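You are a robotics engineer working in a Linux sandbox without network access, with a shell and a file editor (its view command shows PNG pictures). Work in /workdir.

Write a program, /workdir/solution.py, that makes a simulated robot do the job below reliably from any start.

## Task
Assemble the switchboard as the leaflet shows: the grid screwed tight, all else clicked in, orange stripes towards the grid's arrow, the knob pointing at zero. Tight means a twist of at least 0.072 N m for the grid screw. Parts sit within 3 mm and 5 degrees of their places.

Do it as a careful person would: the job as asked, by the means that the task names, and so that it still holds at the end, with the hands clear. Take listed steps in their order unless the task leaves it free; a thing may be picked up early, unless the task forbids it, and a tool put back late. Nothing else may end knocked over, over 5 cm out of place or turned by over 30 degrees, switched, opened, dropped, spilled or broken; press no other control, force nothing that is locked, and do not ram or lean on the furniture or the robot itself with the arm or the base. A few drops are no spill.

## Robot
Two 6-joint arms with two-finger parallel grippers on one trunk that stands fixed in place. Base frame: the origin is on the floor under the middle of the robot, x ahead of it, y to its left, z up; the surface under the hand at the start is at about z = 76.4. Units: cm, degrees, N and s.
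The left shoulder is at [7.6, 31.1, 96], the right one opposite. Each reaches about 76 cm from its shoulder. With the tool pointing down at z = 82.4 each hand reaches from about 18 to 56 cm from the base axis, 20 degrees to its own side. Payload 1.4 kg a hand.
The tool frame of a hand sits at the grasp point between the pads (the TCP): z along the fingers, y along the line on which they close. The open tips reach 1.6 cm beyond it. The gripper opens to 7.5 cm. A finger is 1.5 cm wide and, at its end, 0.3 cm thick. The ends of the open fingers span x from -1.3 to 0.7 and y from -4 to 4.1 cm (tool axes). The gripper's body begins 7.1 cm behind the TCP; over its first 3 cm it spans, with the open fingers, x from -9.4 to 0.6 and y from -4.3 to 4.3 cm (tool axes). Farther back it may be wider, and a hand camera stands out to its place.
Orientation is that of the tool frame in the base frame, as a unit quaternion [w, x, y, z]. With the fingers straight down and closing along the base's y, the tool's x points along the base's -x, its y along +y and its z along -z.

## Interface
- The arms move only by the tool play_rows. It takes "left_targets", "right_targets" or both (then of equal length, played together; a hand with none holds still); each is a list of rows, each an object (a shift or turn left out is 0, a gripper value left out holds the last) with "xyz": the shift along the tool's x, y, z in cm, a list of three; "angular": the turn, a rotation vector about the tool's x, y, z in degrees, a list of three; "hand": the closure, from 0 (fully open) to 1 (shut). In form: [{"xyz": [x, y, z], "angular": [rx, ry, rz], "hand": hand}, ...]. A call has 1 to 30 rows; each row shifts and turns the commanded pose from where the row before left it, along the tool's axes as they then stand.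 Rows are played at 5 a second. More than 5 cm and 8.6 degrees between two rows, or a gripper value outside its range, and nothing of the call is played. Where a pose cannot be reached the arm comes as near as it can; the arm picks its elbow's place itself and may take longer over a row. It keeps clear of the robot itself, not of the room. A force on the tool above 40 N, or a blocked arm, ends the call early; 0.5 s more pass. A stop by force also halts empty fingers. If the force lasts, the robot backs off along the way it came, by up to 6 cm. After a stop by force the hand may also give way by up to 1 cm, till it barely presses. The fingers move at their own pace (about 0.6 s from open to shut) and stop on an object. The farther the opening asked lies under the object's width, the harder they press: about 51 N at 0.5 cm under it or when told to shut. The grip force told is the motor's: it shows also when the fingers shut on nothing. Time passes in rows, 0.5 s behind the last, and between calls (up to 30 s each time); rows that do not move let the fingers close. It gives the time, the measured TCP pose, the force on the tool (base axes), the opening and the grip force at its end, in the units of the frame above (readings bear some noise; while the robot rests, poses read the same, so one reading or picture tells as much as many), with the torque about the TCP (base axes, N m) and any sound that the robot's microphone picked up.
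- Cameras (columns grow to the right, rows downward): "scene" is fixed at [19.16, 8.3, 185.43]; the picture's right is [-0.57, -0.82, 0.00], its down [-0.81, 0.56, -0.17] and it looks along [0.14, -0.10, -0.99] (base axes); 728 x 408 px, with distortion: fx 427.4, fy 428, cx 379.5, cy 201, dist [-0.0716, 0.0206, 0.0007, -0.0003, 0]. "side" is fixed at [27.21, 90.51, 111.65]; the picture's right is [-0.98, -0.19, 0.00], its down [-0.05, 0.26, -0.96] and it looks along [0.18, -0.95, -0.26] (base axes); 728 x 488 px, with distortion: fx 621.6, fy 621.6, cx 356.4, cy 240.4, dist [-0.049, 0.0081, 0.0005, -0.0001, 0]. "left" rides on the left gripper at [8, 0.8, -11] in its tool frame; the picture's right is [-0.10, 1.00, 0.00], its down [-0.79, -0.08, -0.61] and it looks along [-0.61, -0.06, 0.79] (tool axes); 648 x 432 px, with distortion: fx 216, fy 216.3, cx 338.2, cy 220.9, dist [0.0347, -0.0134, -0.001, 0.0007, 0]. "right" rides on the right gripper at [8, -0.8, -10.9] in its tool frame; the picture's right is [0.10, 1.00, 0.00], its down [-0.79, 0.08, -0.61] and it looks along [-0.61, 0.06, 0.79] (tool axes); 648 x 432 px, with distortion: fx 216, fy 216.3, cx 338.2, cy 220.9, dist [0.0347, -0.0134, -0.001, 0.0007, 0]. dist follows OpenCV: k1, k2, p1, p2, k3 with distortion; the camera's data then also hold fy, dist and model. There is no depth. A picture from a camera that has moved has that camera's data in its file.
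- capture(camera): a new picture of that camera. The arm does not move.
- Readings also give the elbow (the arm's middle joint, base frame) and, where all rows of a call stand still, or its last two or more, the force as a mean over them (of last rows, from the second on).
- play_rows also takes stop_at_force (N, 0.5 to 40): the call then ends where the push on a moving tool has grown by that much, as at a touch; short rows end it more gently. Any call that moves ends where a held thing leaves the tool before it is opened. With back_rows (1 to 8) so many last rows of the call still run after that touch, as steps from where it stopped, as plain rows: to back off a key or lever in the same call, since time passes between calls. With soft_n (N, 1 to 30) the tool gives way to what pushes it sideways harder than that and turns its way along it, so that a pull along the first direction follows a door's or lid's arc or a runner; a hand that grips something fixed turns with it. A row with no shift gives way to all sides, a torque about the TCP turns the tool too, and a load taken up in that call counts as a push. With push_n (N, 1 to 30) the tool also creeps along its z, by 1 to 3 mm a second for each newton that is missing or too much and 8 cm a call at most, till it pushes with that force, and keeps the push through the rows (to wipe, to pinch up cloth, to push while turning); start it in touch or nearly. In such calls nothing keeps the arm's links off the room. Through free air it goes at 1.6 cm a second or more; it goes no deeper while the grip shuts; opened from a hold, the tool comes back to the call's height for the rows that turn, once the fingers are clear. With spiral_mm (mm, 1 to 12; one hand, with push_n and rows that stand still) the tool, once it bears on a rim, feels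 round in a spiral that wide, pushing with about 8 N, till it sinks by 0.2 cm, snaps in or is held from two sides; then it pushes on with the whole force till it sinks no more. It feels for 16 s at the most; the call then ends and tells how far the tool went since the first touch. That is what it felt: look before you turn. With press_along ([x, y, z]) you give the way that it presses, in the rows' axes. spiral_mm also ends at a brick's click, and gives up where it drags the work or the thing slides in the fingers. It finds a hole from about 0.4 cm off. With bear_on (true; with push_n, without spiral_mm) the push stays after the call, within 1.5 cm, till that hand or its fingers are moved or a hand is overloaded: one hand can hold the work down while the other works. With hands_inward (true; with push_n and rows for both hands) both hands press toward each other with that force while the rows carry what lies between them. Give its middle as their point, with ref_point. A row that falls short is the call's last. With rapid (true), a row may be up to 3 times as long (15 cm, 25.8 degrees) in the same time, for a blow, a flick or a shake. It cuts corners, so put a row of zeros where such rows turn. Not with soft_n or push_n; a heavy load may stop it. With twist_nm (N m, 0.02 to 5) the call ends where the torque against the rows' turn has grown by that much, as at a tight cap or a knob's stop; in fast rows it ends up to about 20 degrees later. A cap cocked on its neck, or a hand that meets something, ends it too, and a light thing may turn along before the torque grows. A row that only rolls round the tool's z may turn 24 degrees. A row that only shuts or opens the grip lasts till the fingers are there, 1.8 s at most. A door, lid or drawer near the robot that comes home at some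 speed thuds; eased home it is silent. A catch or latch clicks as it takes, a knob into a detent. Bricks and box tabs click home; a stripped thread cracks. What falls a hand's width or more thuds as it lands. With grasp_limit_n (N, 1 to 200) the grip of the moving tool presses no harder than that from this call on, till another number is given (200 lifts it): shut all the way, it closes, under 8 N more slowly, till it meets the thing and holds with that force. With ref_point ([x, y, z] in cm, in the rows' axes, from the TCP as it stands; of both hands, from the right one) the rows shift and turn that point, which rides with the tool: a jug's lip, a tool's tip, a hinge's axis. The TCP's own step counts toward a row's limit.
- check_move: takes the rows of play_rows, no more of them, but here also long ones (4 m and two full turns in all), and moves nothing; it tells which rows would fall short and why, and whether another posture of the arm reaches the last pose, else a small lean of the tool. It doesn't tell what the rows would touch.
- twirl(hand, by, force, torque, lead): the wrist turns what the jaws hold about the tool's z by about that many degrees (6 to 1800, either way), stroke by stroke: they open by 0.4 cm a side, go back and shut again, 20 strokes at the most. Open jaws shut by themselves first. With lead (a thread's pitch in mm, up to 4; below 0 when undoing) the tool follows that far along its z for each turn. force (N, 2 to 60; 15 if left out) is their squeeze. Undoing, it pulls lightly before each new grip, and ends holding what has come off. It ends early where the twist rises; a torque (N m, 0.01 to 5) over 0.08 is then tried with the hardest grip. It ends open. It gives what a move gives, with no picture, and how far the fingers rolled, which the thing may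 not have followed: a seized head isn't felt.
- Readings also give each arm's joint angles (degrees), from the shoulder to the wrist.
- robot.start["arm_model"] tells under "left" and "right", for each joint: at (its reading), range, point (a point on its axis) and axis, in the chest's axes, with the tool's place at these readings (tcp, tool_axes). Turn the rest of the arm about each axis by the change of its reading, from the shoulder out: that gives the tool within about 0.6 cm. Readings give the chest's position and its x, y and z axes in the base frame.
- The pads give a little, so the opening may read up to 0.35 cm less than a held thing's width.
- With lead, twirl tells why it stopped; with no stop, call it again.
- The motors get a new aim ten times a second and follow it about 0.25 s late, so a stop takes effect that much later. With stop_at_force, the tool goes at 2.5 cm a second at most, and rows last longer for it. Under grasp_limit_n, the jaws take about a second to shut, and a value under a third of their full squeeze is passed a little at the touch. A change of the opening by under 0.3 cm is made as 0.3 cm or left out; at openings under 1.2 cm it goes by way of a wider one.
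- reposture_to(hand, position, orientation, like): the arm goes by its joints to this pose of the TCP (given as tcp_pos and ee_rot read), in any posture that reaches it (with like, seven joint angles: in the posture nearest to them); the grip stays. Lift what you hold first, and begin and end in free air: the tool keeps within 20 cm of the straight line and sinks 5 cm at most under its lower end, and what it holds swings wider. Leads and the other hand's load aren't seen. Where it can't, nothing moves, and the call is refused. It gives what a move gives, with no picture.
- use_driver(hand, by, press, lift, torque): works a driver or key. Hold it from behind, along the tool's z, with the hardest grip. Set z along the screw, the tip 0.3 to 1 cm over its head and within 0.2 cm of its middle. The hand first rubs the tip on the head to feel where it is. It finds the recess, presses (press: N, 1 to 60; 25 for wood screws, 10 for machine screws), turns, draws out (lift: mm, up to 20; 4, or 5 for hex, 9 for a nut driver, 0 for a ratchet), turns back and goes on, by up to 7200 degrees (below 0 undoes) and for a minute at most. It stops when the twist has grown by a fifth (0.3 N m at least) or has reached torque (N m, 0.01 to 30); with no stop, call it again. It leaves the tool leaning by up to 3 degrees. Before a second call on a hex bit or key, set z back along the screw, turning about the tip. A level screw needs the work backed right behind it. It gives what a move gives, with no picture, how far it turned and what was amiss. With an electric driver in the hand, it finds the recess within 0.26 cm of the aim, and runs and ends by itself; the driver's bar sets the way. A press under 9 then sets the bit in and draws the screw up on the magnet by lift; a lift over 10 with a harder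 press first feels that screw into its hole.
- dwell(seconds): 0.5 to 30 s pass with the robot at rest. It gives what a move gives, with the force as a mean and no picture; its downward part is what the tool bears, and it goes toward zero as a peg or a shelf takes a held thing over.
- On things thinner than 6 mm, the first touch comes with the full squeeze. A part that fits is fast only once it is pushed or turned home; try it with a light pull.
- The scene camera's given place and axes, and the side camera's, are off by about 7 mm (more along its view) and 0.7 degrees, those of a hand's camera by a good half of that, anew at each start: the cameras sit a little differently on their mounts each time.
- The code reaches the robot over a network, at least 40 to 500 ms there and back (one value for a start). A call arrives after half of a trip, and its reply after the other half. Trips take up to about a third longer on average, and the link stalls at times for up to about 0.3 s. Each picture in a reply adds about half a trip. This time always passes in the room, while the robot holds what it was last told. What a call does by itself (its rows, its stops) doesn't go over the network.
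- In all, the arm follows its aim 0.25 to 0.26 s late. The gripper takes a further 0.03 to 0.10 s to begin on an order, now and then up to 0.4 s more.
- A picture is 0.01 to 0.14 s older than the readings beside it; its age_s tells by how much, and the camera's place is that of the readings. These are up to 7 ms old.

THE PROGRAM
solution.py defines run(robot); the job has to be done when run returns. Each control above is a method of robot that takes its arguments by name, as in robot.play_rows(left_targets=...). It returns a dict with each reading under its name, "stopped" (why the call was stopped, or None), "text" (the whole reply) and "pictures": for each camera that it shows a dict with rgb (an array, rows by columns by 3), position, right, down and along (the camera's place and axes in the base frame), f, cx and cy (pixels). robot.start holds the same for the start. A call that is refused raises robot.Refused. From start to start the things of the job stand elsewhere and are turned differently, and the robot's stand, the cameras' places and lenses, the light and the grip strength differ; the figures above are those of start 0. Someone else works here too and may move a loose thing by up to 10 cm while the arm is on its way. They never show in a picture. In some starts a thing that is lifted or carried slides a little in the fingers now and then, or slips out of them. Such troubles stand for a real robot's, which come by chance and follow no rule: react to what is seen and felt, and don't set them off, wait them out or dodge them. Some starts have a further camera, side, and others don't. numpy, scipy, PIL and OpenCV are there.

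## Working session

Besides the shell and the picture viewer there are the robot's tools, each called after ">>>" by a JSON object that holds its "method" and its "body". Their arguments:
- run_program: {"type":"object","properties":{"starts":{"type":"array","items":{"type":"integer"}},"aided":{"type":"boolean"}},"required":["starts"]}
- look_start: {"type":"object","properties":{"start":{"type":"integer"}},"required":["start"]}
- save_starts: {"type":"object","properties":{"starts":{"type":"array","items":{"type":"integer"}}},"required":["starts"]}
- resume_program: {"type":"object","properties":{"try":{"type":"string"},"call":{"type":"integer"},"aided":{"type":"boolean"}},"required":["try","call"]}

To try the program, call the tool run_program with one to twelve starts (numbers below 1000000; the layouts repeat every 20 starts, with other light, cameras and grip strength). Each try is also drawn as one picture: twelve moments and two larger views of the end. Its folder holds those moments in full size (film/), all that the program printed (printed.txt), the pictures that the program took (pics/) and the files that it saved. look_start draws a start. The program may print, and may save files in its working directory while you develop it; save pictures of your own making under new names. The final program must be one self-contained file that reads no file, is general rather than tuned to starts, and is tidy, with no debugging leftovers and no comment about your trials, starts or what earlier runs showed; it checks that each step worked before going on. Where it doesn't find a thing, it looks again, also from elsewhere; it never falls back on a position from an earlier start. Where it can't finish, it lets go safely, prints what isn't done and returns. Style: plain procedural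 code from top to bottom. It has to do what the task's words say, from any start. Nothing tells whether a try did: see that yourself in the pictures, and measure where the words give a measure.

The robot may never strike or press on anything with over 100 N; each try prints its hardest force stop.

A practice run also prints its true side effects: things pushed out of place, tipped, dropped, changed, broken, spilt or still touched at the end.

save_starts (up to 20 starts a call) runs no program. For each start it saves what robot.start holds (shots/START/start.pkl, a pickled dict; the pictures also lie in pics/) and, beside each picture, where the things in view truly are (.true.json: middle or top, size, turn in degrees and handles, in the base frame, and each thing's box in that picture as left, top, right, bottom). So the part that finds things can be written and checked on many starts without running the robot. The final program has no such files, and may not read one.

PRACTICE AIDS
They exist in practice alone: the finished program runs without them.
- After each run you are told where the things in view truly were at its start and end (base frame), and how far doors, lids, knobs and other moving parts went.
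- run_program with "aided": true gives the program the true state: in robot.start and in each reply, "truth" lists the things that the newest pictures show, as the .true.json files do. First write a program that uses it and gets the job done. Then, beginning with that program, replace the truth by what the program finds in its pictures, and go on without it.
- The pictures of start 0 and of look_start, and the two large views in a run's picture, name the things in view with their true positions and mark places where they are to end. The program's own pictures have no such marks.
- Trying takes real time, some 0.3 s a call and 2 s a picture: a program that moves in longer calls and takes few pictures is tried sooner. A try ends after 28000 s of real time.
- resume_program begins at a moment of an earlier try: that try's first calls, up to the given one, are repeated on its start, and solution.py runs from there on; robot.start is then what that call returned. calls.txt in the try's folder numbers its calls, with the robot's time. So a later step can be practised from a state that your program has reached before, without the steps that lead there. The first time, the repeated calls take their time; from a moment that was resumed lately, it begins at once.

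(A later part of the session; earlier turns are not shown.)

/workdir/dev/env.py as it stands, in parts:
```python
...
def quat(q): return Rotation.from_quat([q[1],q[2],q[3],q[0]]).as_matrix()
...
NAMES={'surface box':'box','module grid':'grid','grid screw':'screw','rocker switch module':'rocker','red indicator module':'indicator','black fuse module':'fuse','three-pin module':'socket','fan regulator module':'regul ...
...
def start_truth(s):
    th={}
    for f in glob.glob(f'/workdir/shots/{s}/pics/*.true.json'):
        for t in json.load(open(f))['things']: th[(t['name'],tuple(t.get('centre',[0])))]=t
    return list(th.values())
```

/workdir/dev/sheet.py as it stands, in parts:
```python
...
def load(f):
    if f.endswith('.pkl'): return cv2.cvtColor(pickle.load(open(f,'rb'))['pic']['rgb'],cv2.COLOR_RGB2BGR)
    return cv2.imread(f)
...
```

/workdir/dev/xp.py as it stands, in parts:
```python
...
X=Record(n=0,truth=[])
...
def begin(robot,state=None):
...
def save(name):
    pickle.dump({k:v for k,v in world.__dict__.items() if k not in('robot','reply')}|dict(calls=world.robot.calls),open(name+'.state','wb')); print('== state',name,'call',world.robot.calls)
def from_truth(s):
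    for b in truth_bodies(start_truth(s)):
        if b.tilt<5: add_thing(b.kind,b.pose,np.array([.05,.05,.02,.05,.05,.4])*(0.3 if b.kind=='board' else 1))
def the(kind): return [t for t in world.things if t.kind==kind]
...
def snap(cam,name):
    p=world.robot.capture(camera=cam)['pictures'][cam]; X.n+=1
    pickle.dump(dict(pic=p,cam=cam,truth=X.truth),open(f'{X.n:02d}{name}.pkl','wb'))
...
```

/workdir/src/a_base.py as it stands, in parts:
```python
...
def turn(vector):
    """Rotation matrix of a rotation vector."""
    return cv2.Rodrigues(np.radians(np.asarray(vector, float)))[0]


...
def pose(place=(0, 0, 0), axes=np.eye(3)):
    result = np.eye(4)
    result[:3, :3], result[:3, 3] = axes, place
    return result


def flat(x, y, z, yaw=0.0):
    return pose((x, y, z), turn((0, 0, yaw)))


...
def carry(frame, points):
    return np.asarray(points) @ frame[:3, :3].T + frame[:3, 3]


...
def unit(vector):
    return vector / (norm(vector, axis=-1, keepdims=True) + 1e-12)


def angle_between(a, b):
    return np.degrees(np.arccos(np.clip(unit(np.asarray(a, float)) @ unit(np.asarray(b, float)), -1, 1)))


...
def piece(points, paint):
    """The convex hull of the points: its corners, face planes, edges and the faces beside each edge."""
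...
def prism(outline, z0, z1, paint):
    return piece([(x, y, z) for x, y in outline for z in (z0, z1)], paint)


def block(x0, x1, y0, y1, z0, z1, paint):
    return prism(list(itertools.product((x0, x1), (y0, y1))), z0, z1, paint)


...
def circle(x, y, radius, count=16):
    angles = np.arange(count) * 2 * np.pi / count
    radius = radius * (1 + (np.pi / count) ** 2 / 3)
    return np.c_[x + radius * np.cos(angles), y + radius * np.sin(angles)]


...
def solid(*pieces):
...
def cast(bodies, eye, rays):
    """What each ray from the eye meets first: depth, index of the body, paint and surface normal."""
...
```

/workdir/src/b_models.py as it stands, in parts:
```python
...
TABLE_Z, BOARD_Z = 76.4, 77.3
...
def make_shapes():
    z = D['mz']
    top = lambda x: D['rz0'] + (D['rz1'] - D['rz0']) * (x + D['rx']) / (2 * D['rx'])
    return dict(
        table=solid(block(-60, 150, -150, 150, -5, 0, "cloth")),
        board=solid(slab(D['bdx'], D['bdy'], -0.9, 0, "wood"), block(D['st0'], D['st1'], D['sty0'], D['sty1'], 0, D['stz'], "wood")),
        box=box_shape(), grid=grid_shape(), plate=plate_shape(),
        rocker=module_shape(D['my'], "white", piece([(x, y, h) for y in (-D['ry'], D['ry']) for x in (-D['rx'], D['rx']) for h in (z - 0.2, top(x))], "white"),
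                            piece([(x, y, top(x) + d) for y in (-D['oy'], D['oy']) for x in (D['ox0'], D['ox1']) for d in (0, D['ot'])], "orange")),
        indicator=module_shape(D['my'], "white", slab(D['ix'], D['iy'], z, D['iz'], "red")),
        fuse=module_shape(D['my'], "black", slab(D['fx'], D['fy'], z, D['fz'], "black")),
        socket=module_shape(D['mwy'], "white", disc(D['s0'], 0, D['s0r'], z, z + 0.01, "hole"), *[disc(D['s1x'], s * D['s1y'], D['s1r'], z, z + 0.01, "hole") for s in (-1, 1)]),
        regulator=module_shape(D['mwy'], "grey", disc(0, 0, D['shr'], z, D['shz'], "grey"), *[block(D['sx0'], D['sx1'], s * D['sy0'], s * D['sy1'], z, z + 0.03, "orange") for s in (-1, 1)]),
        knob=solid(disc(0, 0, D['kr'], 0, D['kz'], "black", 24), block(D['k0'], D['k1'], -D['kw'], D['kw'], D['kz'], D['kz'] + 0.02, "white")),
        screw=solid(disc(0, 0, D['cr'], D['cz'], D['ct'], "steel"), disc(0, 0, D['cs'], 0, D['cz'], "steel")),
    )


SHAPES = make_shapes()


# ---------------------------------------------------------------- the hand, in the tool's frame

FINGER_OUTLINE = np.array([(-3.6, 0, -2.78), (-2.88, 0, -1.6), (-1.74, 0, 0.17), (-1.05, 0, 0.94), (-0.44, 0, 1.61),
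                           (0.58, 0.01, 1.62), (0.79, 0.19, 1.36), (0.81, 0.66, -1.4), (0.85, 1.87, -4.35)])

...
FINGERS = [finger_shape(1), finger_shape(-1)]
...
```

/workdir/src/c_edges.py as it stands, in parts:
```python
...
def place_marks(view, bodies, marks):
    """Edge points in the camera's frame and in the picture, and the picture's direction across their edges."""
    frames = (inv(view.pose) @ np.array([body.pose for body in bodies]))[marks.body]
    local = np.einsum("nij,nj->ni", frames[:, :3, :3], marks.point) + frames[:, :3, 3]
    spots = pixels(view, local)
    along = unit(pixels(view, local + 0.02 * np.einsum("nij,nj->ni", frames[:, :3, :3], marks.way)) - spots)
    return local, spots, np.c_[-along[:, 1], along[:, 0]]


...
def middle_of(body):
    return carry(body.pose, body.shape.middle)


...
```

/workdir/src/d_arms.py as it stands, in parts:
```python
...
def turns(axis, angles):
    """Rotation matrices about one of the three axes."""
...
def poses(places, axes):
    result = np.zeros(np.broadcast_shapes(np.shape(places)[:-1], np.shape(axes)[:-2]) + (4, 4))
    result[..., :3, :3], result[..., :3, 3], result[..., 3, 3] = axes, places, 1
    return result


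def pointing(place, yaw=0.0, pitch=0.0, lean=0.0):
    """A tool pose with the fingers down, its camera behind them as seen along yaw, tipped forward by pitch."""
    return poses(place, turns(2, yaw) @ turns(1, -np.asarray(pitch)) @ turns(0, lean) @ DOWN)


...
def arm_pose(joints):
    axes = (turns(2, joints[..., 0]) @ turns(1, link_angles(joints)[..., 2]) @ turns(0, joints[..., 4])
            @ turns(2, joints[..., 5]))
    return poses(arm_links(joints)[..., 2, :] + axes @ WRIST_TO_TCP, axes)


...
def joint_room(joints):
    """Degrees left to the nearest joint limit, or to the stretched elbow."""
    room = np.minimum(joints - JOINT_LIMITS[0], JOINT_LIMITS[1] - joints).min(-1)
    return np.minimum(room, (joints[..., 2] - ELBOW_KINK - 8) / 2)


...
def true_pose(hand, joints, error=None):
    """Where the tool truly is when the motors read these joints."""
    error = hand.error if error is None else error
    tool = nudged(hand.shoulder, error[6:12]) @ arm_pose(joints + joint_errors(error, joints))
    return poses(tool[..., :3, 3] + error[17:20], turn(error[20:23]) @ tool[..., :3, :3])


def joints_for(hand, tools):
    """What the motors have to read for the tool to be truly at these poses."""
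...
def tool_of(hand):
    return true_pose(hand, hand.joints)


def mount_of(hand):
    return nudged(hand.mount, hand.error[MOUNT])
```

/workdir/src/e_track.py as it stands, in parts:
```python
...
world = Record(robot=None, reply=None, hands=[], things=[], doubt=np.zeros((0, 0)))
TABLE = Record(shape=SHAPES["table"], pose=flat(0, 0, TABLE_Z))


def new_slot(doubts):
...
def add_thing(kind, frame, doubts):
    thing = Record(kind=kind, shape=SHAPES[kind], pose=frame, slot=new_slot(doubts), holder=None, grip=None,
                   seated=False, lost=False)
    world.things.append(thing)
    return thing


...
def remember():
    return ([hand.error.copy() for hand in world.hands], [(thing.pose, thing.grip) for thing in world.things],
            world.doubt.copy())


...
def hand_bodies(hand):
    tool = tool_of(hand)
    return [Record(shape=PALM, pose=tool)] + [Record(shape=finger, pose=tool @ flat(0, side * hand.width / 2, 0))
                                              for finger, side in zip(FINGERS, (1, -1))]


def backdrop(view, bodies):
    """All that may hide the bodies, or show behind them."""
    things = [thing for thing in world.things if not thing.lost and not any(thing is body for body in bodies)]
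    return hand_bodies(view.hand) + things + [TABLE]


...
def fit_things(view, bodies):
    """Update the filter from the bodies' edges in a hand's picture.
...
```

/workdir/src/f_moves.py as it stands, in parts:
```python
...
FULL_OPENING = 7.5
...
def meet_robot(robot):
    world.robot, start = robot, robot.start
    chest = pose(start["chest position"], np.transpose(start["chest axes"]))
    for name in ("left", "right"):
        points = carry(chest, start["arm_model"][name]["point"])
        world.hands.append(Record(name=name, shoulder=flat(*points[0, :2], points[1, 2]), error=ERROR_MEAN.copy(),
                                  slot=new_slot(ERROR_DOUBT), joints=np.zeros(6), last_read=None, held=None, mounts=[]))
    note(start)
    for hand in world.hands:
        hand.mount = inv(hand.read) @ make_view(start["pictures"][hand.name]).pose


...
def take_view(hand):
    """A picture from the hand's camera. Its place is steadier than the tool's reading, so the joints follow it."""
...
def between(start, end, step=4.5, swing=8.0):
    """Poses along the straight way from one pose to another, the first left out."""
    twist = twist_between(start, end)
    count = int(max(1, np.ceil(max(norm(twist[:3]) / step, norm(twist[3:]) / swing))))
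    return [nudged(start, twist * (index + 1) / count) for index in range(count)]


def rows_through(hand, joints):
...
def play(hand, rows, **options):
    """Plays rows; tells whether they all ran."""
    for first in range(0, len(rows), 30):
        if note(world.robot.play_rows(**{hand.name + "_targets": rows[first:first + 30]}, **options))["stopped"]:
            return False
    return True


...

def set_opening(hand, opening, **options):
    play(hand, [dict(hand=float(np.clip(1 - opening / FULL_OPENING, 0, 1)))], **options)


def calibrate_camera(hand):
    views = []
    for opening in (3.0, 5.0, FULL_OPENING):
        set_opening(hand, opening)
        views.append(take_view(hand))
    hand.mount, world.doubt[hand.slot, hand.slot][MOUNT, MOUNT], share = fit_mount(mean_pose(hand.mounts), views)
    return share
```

View /workdir/v/t.png

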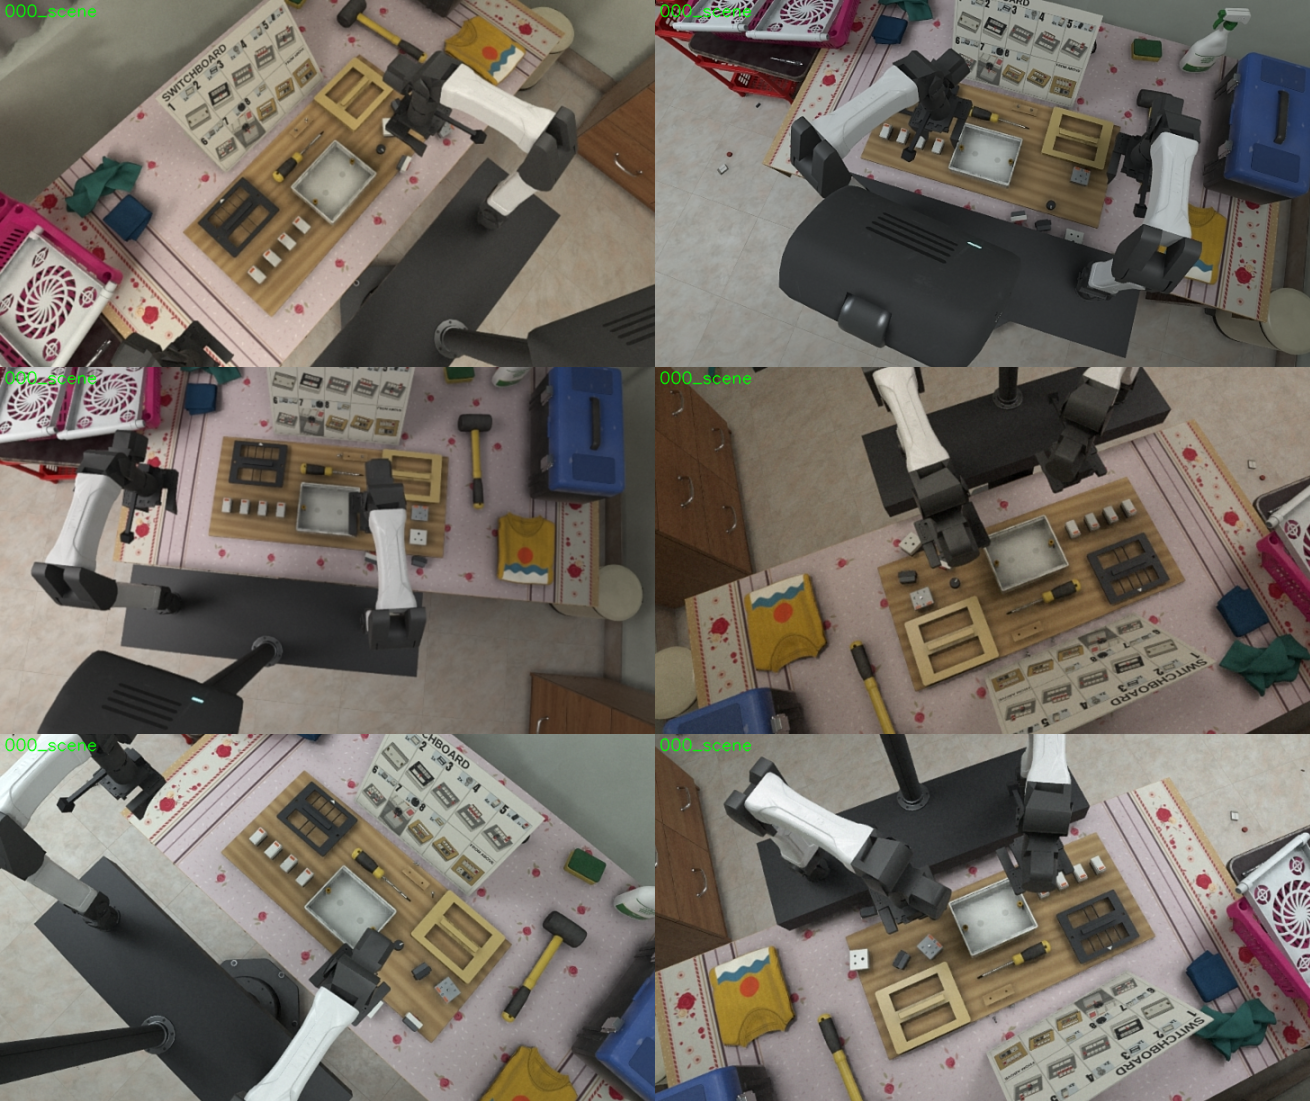

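```bash
cd /workdir; cat runs/007_start3/solution.py | cut -c1-330; ./lg 007 230 | tail -32
```

```text
import sys; sys.path.insert(0,'/workdir/dev')
from xp import *
def run(robot):
    L,R=begin(robot); from_truth(3)
    box,grid=the('box')[0],the('grid')[0]
    for h,y in((L,1),(R,-1)):
        fly(h,pointing((32,22*y,95)))
        print('mount',calibrate_camera(h)); see(h)
        fly(h,pointing((36,14*y,90),-60*y,10)); see(h)
        fly(h,pointing((42,22*y,88),20*y,20)); see(h)
        fly(h,pointing((30,35*y,98)))
    save('cal')
    G=pointing((0,0,0.52+1.62+0.12),-90)
    set_opening(L,3.5)
    fly(L,shifted(grid.pose@G,(0,0,2))); see(L,'pre',grid)
    settle(L,shifted(grid.pose@G,(0,0,1))); slide(L,grid.pose@G,step=1); settle(L,grid.pose@G); st(L,grid.pose@G,'down'); see(L,'down',grid)
    set_opening(L,0); st(L); set_holder(grid,L); loosen(grid,[.1,.1,.1,1,1,1])
    slide(L,shifted(tool_of(L),(0,0,3)),step=1); see(L,'lifted',grid); snap('side','side')
    seat=flat(0,0,3.1)
    aim=lambda dz: shifted(box.pose@seat@inv(grid.grip),(0,0,dz))
    fly(L,aim(2.5),88); see(L,'over',grid); settle(L,aim(1.0)); see(L,'over2',grid); settle(L,aim(0.8)); st(L,aim(0),'hover')
    save('grid_hover')
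    slide(L,aim(-0.5),step=0.2,stop_at_force=4); st(L,aim(0),'touch'); see(L,'touch',grid)
    play(L,[{}]*8,push_n=8); st(L,aim(0),'pushed'); see(L,'pushed',grid); snap('side','side')
    set_opening(L,3); set_holder(grid,None); loosen(grid,[.1,.1,.1,1,1,1]); slide(L,shifted(tool_of(L),(0,0,3))); see(L,'left',grid); print(tr('box'),inv(box.pose)@grid.pose)
    save('grid_in')
    rk=sorted(the('rocker'),key=lambda t:t.pose[1,3])[0]
    G=pointing((0,0,1.55+1.62),-90)
    set_opening(L,6.2)
    fly(L,shifted(rk.pose@G,(0,0,2.5))); see(L,'pre',rk)
    settle(L,shifted(rk.pose@G,(0,0,1))); slide(L,rk.pose@G,step=1); settle(L,rk.pose@G); st(L,rk.pose@G,'down')
    set_opening(L,0); st(L); set_holder(rk,L); loosen(rk,[.1,.1,.1,1,1,1])
    slide(L,shifted(tool_of(L),(0,0,3)),step=1); see(L,'lifted',rk)
    seat=flat(3.9,5.2,0.52-1.4)
    aim=lambda dz: shifted(grid.pose@seat@inv(rk.grip),(0,0,dz))
    fly(L,aim(2.5),90); see(L,'over',rk); settle(L,aim(1.7)); see(L,'over2',rk); settle(L,aim(1.6)); st(L,aim(0),'hover')
    save('rocker_hover')
    slide(L,aim(-0.1),step=0.2,stop_at_force=4); st(L,aim(0),'touch'); see(L,'touch',rk)
    for n in (6,12,20,28):
        play(L,[{}]*8,push_n=n); st(L,aim(0),f'pushed{n}')
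    see(L,'pushed',rk)
    set_opening(L,6); set_holder(rk,None); loosen(rk,[.1,.1,.1,1,1,1]); slide(L,shifted(tool_of(L),(0,0,3))); see(L,'left',rk); print(tr('box'),inv(grid.pose)@rk.pose)
    save('rocker_in')
  fly t=80 left at [38.2  16.87 82.99] miss [ 0.2  -0.13 -0.06 -0.28 -0.36  0.07] F [-0.3 -0.5  0. ] T [ 0.02 -0.03 -0.02] w 6.19 g 0.0
  see 17pre left box:69/0.90 grid:48/0.08 corr [ 0.08 -0.06 -0.04  0.03  0.07  0.07]
     truth rocker [([38.0, 17.0, 79.0], -90.0, 0), ([38.0, 22.8, 79.0], -90.0, 0), ([38.0, 28.6, 79.0], -90.0, 0), ([38.0, 34.4, 79.0], -90.0, 0)] est [38.   17.   79.03] -90.1 0.0
  down t=84 left at [38.01 17.05 80.58] miss [ 0.01  0.05  0.02  0.06  0.   -0.04] F [ 0.6  0.2 -0.1] T [-0.02  0.02  0.  ] w 6.19 g 0.0
   t=86 left at [38.03 17.05 80.55] F [0.05 0.03 1.46] T [-0.03 -0.04  0.  ] w 4.5 g 51.0
  see 18lifted left box:55/0.85 grid:32/0.09 corr [-0.   -0.06 -0.03  0.01  0.07  0.  ]
     truth rocker [([37.8, 17.1, 81.8], -90.0, 0), ([38.0, 22.8, 79.0], -90.0, 0), ([38.0, 28.6, 79.0], -90.0, 0), ([38.0, 34.4, 79.0], -90.0, 0)] est [37.83 17.08 81.82] -90.1 0.3
  fly t=90 left at [43.23  7.17 85.83] miss [-0.12 -0.12  0.31 -0.31 -0.09  0.09] F [ 0.1 -0.3 -0.2] T [ 0.01 -0.01  0.01] w 4.5 g 51.2
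  see 19over left box:173/0.75 grid:251/0.71 corr [ 0.04  0.02  0.06 -0.01  0.24  0.06]
     truth rocker [([43.2, 7.2, 84.3], -90.0, 1), ([38.0, 22.8, 79.0], -90.0, 0), ([38.0, 28.6, 79.0], -90.0, 0), ([38.0, 34.4, 79.0], -90.0, 0)] est [43.27  7.18 84.37] -89.9 0.3
  see 20over2 left box:180/0.74 grid:261/0.66 corr [ 0.01  0.04 -0.04  0.04  0.06  0.03]
     truth rocker [([43.4, 7.3, 83.2], -90.0, 1), ([38.0, 22.8, 79.0], -90.0, 0), ([38.0, 28.6, 79.0], -90.0, 0), ([38.0, 34.4, 79.0], -90.0, 0)] est [43.46  7.22 83.24] -90.2 0.7
  hover t=97 left at [43.41  7.26 84.63] miss [ 0.06 -0.01  1.6  -0.17 -0.2   0.28] F [ 0.7  0.5 -0.6] T [ 0.02  0.   -0.03] w 4.5 g 51.4
== state rocker_hover call 76
    stopped: stopped in row 8 (left hand): the force on the tool changed by as much as was asked; the commanded pose now lies on the row's line, as far along as the tool got
  touch t=100 left at [43.36  7.29 83.99] miss [ 0.01  0.02  0.96  0.06  0.2  -0.04] F [-1.   1.4 -0.9] T [-0.02  0.01  0.01] w 4.5 g 50.9
  see 21touch left box:184/0.85 grid:255/0.64 corr [-0.02 -0.07  0.03  0.04 -0.02 -0.02]
     truth rocker [([43.2, 7.3, 82.4], -90.0, 1), ([38.0, 22.8, 79.0], -90.0, 0), ([38.0, 28.6, 79.0], -90.0, 0), ([38.0, 34.4, 79.0], -90.0, 0)] est [43.33  7.21 82.46] -90.1 0.6
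  pushed6 t=103 left at [43.34  7.16 83.58] miss [-0.01 -0.11  0.56  0.12  0.24 -0.06] F [-0.64 -0.01  4.16] T [-0.02  0.02  0.02] w 4.5 g 50.6
  pushed12 t=105 left at [43.36  7.25 83.05] miss [ 0.01 -0.02  0.03  0.43 -0.1  -0.08] F [-0.5  -1.21 10.08] T [-0.04  0.03  0.  ] w 4.5 g 50.4
    said: heard: snap
  pushed20 t=108 left at [43.36  7.26 82.48] miss [ 0.01 -0.01 -0.55  0.68 -0.19 -0.01] F [-0.91 -1.47 16.82] T [-0.16  0.34  0.02] w 4.5 g 51.3
  pushed28 t=110 left at [43.15  7.39 82.23] miss [-0.2   0.12 -0.8   0.92  0.2  -0.01] F [-0.79 -1.76 26.12] T [-0.23  0.52  0.05] w 4.5 g 50.4
  see 22pushed left box:201/0.15 grid:233/0.09 corr [-0.07 -0.01  0.04 -0.08  0.05 -0.04]
     truth rocker [([43.3, 7.2, 81.2], -90.0, 2), ([38.0, 22.8, 79.0], -90.0, 0), ([38.0, 28.6, 79.0], -90.0, 0), ([38.0, 34.4, 79.0], -90.0, 0)] est [43.09  7.42 80.75] -90.1 1.3
  see 23left left box:166/0.90 grid:270/0.49 corr [ 0.04 -0.02 -0.06  0.05  0.06 -0.06]
     truth rocker [([43.2, 7.3, 81.2], -90.0, 2), ([38.0, 22.8, 79.0], -90.0, 0), ([38.0, 28.6, 79.0], -90.0, 0), ([38.0, 34.4, 79.0], -90.0, 0)] est [43.64  7.49 80.58] -90.2 1.7
[([39.4, 2.0, 79.1], -90.0, 0)] [[ 1.    0.   -0.02  4.21]
 [-0.    1.   -0.01  5.45]
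 [ 0.02  0.01  1.   -1.78]
 [ 0.    0.    0.    1.  ]]
== state rocker_in call 86
```

```bash
cd /workdir; cat > src/g_ways.py <<'E'


# ---------------------------------------------------------------- finding free ways for a hand

def lattice(*axes):
    return np.array(list(itertools.product(*axes)), float)


def along_edges(pieces, spacing):
    points = [np.linspace(a, b, 2 + int(norm(b - a) / spacing)) for part in pieces for a, b in part.edges]
    return np.unique(np.vstack(points).round(2), axis=0)


FINGER_POINTS = np.vstack([along_edges(FINGERS[0].pieces[:1], 0.7), along_edges(FINGERS[0].pieces[1:], 2.0)])
PALM_POINTS = np.vstack([lattice(np.linspace(-9.6, 1, 7), np.linspace(-5, 5, 7), [-6.2]),
                         lattice((-9.6, -4.3, 1), (-5, 0, 5), [-10]), lattice((-8, -1), (-3.5, 3.5), (-14, -19))])
CAMERA_POINTS = lattice((-1.6, 0, 1.6), (-1.6, 0, 1.6), (0.2, -3.2))


def obstacles(but=None):
    things = [thing for thing in world.things if thing is not but and thing.holder is None and not thing.lost]
    return [TABLE, SHELF] + things + [Record(shape=SURROUNDINGS, pose=thing.pose) for thing in things if thing.kind == "board"]


def gaps(points, bodies, most=4.0):
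    """Each point's distance from the nearest body, up to a limit."""
    result = np.full(len(points), most)
    low, high = points.min(0) - most, points.max(0) + most
    for body in bodies:
        shape, middle = body.shape, middle_of(body)
        if norm(middle - np.clip(middle, low, high)) > shape.radius:
            continue
        local = (points - body.pose[:3, 3]) @ body.pose[:3, :3]
        near = np.flatnonzero(np.maximum(shape.low - local, local - shape.high).max(1) < result)
        if len(near):
            heights = shape.planes[:, :3] @ local[near].T.astype(np.float32) + shape.planes[:, 3:]
            result[near] = np.minimum(result[near], np.maximum.reduceat(heights, shape.first).min(0))
    return result


def clearance(hand, tools, opening, bodies, load=None):
    """For each tool pose, the hand's least gap to the bodies, less a berth that grows away from the fingertips."""
    finger = FINGER_POINTS + (0, opening / 2, 0)
    points = np.vstack([finger, finger * (1, -1, 1), PALM_POINTS, carry(hand.mount, CAMERA_POINTS)])
    berth = 0.055 * norm(points[:, [0, 2]] - (0, 1.6), axis=1) - 0.03
    if load is not None:
        carried = carry(load.grip, along_edges(load.shape.pieces, 2.5)[::1 + len(load.shape.pieces) // 4])
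        points, berth = np.vstack([points, carried]), np.r_[berth, np.zeros(len(carried))]
    placed = points @ np.swapaxes(tools[:, :3, :3], 1, 2) + tools[:, None, :3, 3]
    return (gaps(placed.reshape(-1, 3), bodies).reshape(len(tools), -1) - berth).min(1)


def lifted_joints(hand, tool, height):
    """The joints with the tool about that much higher; it moves in or out where the arm cannot go straight up."""
    inward = unit((hand.shoulder[:3, 3] - tool[:3, 3]) * (1, 1, 0))
    shifts = [height * (share * UP + back * inward) for share in (1, 0.7, 0.4, 0) for back in (0, 0.3, 0.6, -0.3)]
    joints = joints_for(hand, poses(tool[:3, 3] + shifts, tool[:3, :3]))
    return joints[np.argmax(joint_room(joints) > min(1, joint_room(joints[-1]) - 0.1))]


def sweep(hand, start, end):
    """Joints along the even way from one posture to another, spaced so that each step makes one row."""
    fine = np.linspace(start, end, 80)
    tools = arm_pose(fine)
    cosine = (np.einsum("nij,nij->n", tools[1:, :3, :3], tools[:-1, :3, :3]) - 1) / 2
    rows = np.r_[0, np.cumsum(np.maximum(norm(np.diff(tools[:, :3, 3], axis=0), axis=1) / 4.4,
                                         np.degrees(np.arccos(np.clip(cosine, -1, 1))) / 8.2) + 1e-9)]
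    return start + np.outer(np.interp(np.linspace(0, rows[-1], int(rows[-1]) + 2), rows, np.linspace(0, 1, 80)), end - start)


def travel(hand, goal, opening=None):
    """Rise as far as needed, cross over and come down at the goal; tells whether the hand got there."""
    if hand.parked:
        hand.parked = False
        for other in world.hands:
            if other is not hand and not other.parked:
                park(other)
    ends, bodies = (tool_of(hand), goal), obstacles()
    width = hand.width if opening is None else max(opening, hand.width)

    def room(joints):
        return clearance(hand, true_pose(hand, np.array(joints)), width, bodies, hand.held)

    steps = [[lifted_joints(hand, end, height) for height in (0, 1.5, 3, 5, 7, 10, 14)] for end in ends]
    steps = [joints[np.argmax(room(joints) > 1.2):] for joints in steps]
    ways = []
    for extra in range(5):
        ways.append(sweep(hand, *(joints[min(extra, len(joints) - 1)] for joints in steps)))
        needed = np.minimum(np.minimum(np.arange(len(ways[-1])), np.arange(len(ways[-1]))[::-1]) * 0.5 + 1.2, 2.4)
        if (room(ways[-1]) > needed).all():
            break
    way = ways[-1]
    rise = between(ends[0], true_pose(hand, way[0]), 2.5) if norm(way[0] - hand.joints) > 0.5 else []
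    fall = between(true_pose(hand, way[-1]), goal, 2.5)
    joints = np.vstack([joints_for(hand, rise + [true_pose(hand, way[0])])[:-1], way[1:], joints_for(hand, fall)])
    rows = rows_through(hand, joints)
    if opening is not None:
        rows[min(len(rise), len(rows) - 1)]["hand"] = closure(opening)
    return play(hand, rows) and norm(tool_of(hand)[:3, 3] - goal[:3, 3]) < 1.5


def park(hand):
    """Out of the other hand's way, and out of the scene camera's."""
    side = np.sign(hand.shoulder[1, 3])
    hand.parked = False
    travel(hand, pointing((26, 37 * side, 99), 15 * side, 10))
    hand.parked = True


def viewpoint(hand, point, distance, earlier=()):
    """A tool pose from which the camera sees the point past the fingers: steeply, unlike the earlier sight lines,
    and not far from where the hand is. Returns its cost and the pose."""
    yaw, pitch, lean, ahead, scale = lattice(range(-180, 180, 20), range(-30, 60, 12), (-20, 0, 20), (0, 14, 28), (1, 1.25)).T
    axes, mount = pointing((0, 0, 0), yaw, pitch, lean)[:, :3, :3], mount_of(hand)
    rays = np.einsum("nij,nj->ni", axes, turns(1, -ahead)[:, :, 2])
    eyes = point - distance * scale[:, None] * rays
    tools = poses(eyes - axes @ mount[:3, 3], axes)
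    joints = joints_for(hand, tools)
    cost = ((np.degrees(np.arccos(np.clip(-rays[:, 2], -1, 1))) / 28) ** 2 + 3 * (scale - 1) + (ahead == 0) * 0.2
            + np.abs(joints - hand.joints).max(1) / 110 + np.where(joint_room(joints) > 4, 0, np.inf))
    for line in earlier:
        cost += 2.5 * np.maximum(1 - np.degrees(np.arccos(np.clip(rays @ line, -1, 1))) / 38, 0)
    order, bodies = np.argsort(cost)[:np.isfinite(cost).sum()], obstacles()
    for first in range(0, min(len(order), 600), 30):
        some = order[first:first + 30]
        for index in some[clearance(hand, tools[some], FULL_OPENING, bodies, hand.held) > 1.3]:
            depth, which, _, _ = cast(bodies, eyes[index], rays[index][None])
            if depth[0] > distance * scale[index] - 0.6 or norm(middle_of(bodies[which[0]]) - point) < 1.5:
                return cost[index], tools[index]
    return np.inf, None
E
python3 - <<'E'
import re
p='/workdir/src/e_track.py'; s=open(p).read()
s=s.replace('''TABLE = Record(shape=SHAPES["table"], pose=flat(0, 0, TABLE_Z))
''','''TABLE = Record(shape=SHAPES["table"], pose=flat(0, 0, TABLE_Z))
SHELF = Record(shape=solid(block(-15, 16.3, -43, 43, 84, 93, "other")), pose=np.eye(4))
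''').replace("return hand_bodies(view.hand) + things + [TABLE]","return hand_bodies(view.hand) + things + [TABLE, SHELF]")
open(p,'w').write(s)
p='/workdir/src/b_models.py'; s=open(p).read()
s=s.replace('''SHAPES = make_shapes()
''','''SHAPES = make_shapes()

# From the board: the leaflet that leans behind it, and the ground to either side where other things stand.
SURROUNDINGS = solid(prism([(20.3, -23), (20.3, 23), (45, -23), (45, 23)], -0.9, -0.8, "other"),
                     piece([(x, y, z) for x, z in ((20.3, -0.9), (37, 27), (45, -0.9)) for y in (-23, 23)], "other"),
                     *[block(-25, 45, s * y, s * 90, -0.9, z, "other") for s in (-1, 1) for y, z in ((47, 5), (60, 17))])
''').replace('''SURROUNDINGS = solid(prism([(20.3, -23), (20.3, 23), (45, -23), (45, 23)], -0.9, -0.8, "other"),
                     piece(''','''SURROUNDINGS = solid(piece(''')
s=s.replace('''        screw=solid(''','''        driver=solid(piece([(x, y, 1.55 + z) for x, z in circle(0, 0, 1.5, 8) for y in (0.4, 10.2)], "black"),
                     piece([(x, y, 1.45 + z) for x, z in circle(0, 0, 0.3, 8) for y in (-10.2, 0.4)], "steel")),
        screw=solid(''')
open(p,'w').write(s)
p='/workdir/src/f_moves.py'; s=open(p).read()
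s=s.replace('''def set_opening(hand, opening, **options):
    play(hand, [dict(hand=float(np.clip(1 - opening / FULL_OPENING, 0, 1)))], **options)''','''def closure(opening):
    return float(np.clip(1 - opening / FULL_OPENING, 0, 1))


def set_opening(hand, opening, **options):
    play(hand, [dict(hand=closure(opening))], **options)''').replace("last_read=None, held=None, mounts=[]))","last_read=None, held=None, mounts=[], parked=True))")
open(p,'w').write(s)
E
cat > solution.py <<'E'
import sys; sys.path.insert(0,'/workdir/dev')
from xp import *
def run(robot):
    L,R=begin(robot); s=int(os.getcwd().split('start')[-1]); T=start_truth(s%20); from_truth(s%20)
    board=the('board')[0]; add_thing('driver',board.pose@flat(7.5,0,0),[.3,.3,.05,.5,.5,2])
    pickle.dump(T,open('truth.pk','wb'))
    up=lambda: [t for t in world.things if t.kind not in('screw','driver')]
    def shot(h,name):
        v=take_view(h); m=remember(); B=up(); n,sh=fit_things(v,B); X.n+=1
        print(name,h.name,'t',world.reply['time'],' '.join(f'{b.kind}:{a}/{s:.2f}' for b,a,s in zip(B,n,sh) if a>25))
        pickle.dump(dict(pic=X.last['pictures'][h.name],cam=h.name,truth=X.truth,pose=v.pose,things=[(t.kind,t.pose) for t in world.things],tool=tool_of(h),width=h.width,joints=h.joints),open(f'{X.n:02d}{name}.pkl','wb'))
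        return v
    for h in(L,R): park(h)
    snap('scene','scene')
    for h in(L,R): print('mount',calibrate_camera(h))
    save('cal')
    for h,pts in((L,[(-2,27),(0,8)]),(R,[(-8,-27),(-14,-10),(6,-20)])):
        for p in pts:
            c,t=viewpoint(h,carry(board.pose,(*p,0)),29)
            if t is None: print('no view',p); continue
            print(round(c,2),travel(h,t)); shot(h,'survey')
    for t in T:
        k=NAMES.get(t['name'])
        if k in('screw','fuse','indicator','socket','regulator','knob'):
            p=np.array(t['centre'],float); lines=[]
            for i in range(2):
                c,tool=viewpoint(R,p,17,lines)
                if tool is None: print('no view',k,p); continue
                print(round(c,2),travel(R,tool)); v=shot(R,k); lines.append(unit(p-v.pose[:3,3]))
E
cd dev; cat > fake.py <<'E'
# a kinematic stand-in for the robot, for checking planning code without the simulator
from xp import *
class Fake:
    class Refused(Exception): pass
    def __init__(s,n):
        s.start=pickle.load(open(f'/workdir/shots/{n}/start.pkl','rb')); s.start['truth']=start_truth(n); s.r=dict(s.start); s.r['text']=''; s.r['stopped']=None; s.rows=0
    def play_rows(s,**kw):
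        r=dict(s.r)
        for h in('left','right'):
            T=pose(r[h+'_tcp_pos'],quat(r[h+'_ee_rot']))
            for row in kw.get(h+'_targets',[]):
                assert norm(row.get('xyz',0))<=5 and norm(row.get('angular',0))<=8.6
                T=T@pose(row.get('xyz',(0,0,0)),turn(row.get('angular',(0,0,0)))); r['time']=round(r['time']+.2,1)
                if 'hand' in row: r[h+'_width']=7.5*(1-row['hand'])
            r[h+'_tcp_pos']=T[:3,3]; r[h+'_ee_rot']=np.roll(Rotation.from_matrix(T[:3,:3]).as_quat(),1)
        r['time']+=.5; s.r=r; return r
def fresh(n):
    world.hands.clear(); world.things.clear(); world.doubt=np.zeros((0,0)); meet_robot(Fake(n)); return world.hands
E
python3 - <<'E'
from fake import *
for s in (0,4,15,19):
    L,R=fresh(s); from_truth(s); board=the('board')[0]; T=start_truth(s); t0=time.time()
    for h in(L,R): park(h)
    out=[]
    for h,pts in((L,[(-2,27),(0,8)]),(R,[(-8,-27),(-14,-10),(6,-20)])):
        for p in pts:
            c,t=viewpoint(h,carry(board.pose,(*p,0)),29); out.append((round(c,1),t is not None and travel(h,t)))
    for t in T:
        k=NAMES.get(t['name'])
        if k in('screw','fuse','indicator','socket','regulator','knob'):
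            p=np.array(t['centre'],float); lines=[]
            for i in range(2):
                c,tool=viewpoint(R,p,17,lines)
                if tool is None: out.append(k+' none'); continue
                ok=travel(R,tool); e=(tool@R.mount)[:3,3]; lines.append(unit(p-e)); out.append(f'{k[:3]} {c:.1f} {ok*1} {angle_between(e-p,UP):.0f}° {norm(e-p):.0f}')
    print(s,world.reply['time'],round(time.time()-t0,1),out)
E
```

```text
Traceback (most recent call last):
  File "<stdin>", line 3, in <module>
IndexError: list index out of range
```

```bash
cd /workdir/dev; python3 - <<'E'
p='env.py'; s=open(p).read()
s=s.replace("    return list(th.values())","""    T=list(th.values()); names=[t['name'] for t in T]
    if 'switchboard kit board' not in names:
        b=T[names.index('surface box')]; a=np.radians(b['yaw']+90); T.append(dict(name='switchboard kit board',centre=[b['centre'][0]+5.5*np.cos(a),b['centre'][1]+5.5*np.sin(a),77.2],yaw=b['yaw'],tilt=0))
    return T""").replace("for f in glob.glob(f'/workdir/shots/{s}/pics/*.true.json'):","for f in glob.glob(f'/workdir/shots/{s%20}/pics/*.true.json')+glob.glob(f'/workdir/shots/{s%20+20}/pics/*.true.json'):").replace("th[(t['name'],tuple(t.get('centre',[0])))]=t","""
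            if not any(o['name']==t['name'] and norm(np.subtract(o.get('centre',0),t.get('centre',0)))<.6 for o in th.values()): th[len(th)]=t""")
open(p,'w').write(s)
E
cat > t7.py <<'E'
from fake import *
for s in range(20):
    T=start_truth(s); c={}
    for t in T: c[NAMES.get(t['name'])]=c.get(NAMES.get(t['name']),0)+1
    miss=[k for k in set(NAMES.values()) if c.get(k,0)!=dict(rocker=4,screw=2).get(k,1)]
    if miss: print(s,'truth lacks',miss)
for s in (0,4,15,19):
    L,R=fresh(s); from_truth(s); board=the('board')[0]; T=start_truth(s); t0=time.time()
    for h in(L,R): park(h)
    out=[]
    for h,pts in((L,[(-2,27),(0,8)]),(R,[(-8,-27),(-14,-10),(6,-20)])):
        for p in pts:
            c,t=viewpoint(h,carry(board.pose,(*p,0)),29); out.append((round(float(c),1),t is not None and travel(h,t)*1))
    for t in T:
        k=NAMES.get(t['name'])
        if k in('screw','fuse','indicator','socket','regulator','knob'):
            p=np.array(t['centre'],float); lines=[]
            for i in range(2):
                c,tool=viewpoint(R,p,17,lines)
                if tool is None: out.append(k+' none'); continue
                ok=travel(R,tool); e=(tool@R.mount)[:3,3]; lines.append(unit(p-e)); out.append(f'{k[:3]} {c:.1f} {ok*1} {angle_between(e-p,UP):.0f}° {norm(e-p):.0f}')
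    print(s,world.reply['time'],round(time.time()-t0,1),*out,sep=', ')
E
python3 t7.py
```

```text
0, 37.4, 0.6, (0.7, np.int64(1)), (0.2, np.int64(1)), (0.5, np.int64(1)), (0.2, np.int64(1)), (0.3, np.int64(1)), scr 1.5 1 18° 21, scr 3.2 1 21° 21, scr 1.2 1 29° 17, scr 2.3 1 20° 21, ind 0.5 1 2° 17, ind 1.7 1 22° 17, fus 0.2 1 4° 17, fus 1.5 1 22° 17, soc 0.5 1 8° 17, soc 1.5 1 16° 17, reg 0.3 1 4° 17, reg 1.5 1 22° 17, kno 0.2 1 4° 17, kno 1.5 1 22° 17
4, 39.6, 0.7, (0.4, np.int64(1)), (0.4, np.int64(1)), (0.4, np.int64(1)), (0.3, np.int64(1)), (0.4, np.int64(1)), scr 0.7 1 20° 17, scr 1.7 1 29° 17, scr 0.7 1 21° 17, scr 2.0 1 21° 17, ind 0.5 1 2° 17, ind 1.9 1 21° 17, fus 0.4 1 4° 17, fus 2.1 1 21° 17, soc 0.5 1 6° 17, soc 2.1 1 21° 17, reg 0.3 1 4° 17, reg 1.5 1 22° 17, kno 0.2 1 4° 17, kno 1.5 1 22° 17
15, 44.2, 0.6, (0.7, np.int64(1)), (0.5, np.int64(1)), (0.6, np.int64(1)), (0.3, np.int64(1)), (0.4, np.int64(1)), scr 1.4 1 18° 21, scr 3.2 1 24° 21, scr 1.0 1 21° 17, scr 2.4 1 28° 17, ind 0.5 1 2° 17, ind 1.7 1 22° 17, fus 0.2 1 4° 17, fus 1.5 1 22° 17, soc 0.4 1 4° 17, soc 1.6 1 20° 17, reg 0.3 1 4° 17, reg 1.5 1 22° 17, kno 0.4 1 10° 17, kno 1.6 1 21° 17
19, 42.2, 0.6, (0.4, np.int64(1)), (0.3, np.int64(1)), (0.4, np.int64(1)), (0.3, np.int64(1)), (0.3, np.int64(1)), scr 0.8 1 21° 17, scr 2.8 1 24° 21, scr 1.1 1 21° 17, scr 2.3 1 16° 21, ind 0.8 1 4° 17, ind 1.8 1 20° 17, fus 0.2 1 4° 17, fus 1.5 1 22° 17, soc 0.3 1 4° 17, soc 1.6 1 20° 17, reg 0.3 1 4° 17, reg 1.5 1 22° 17, kno 0.2 1 8° 17, kno 1.7 1 18° 17
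```

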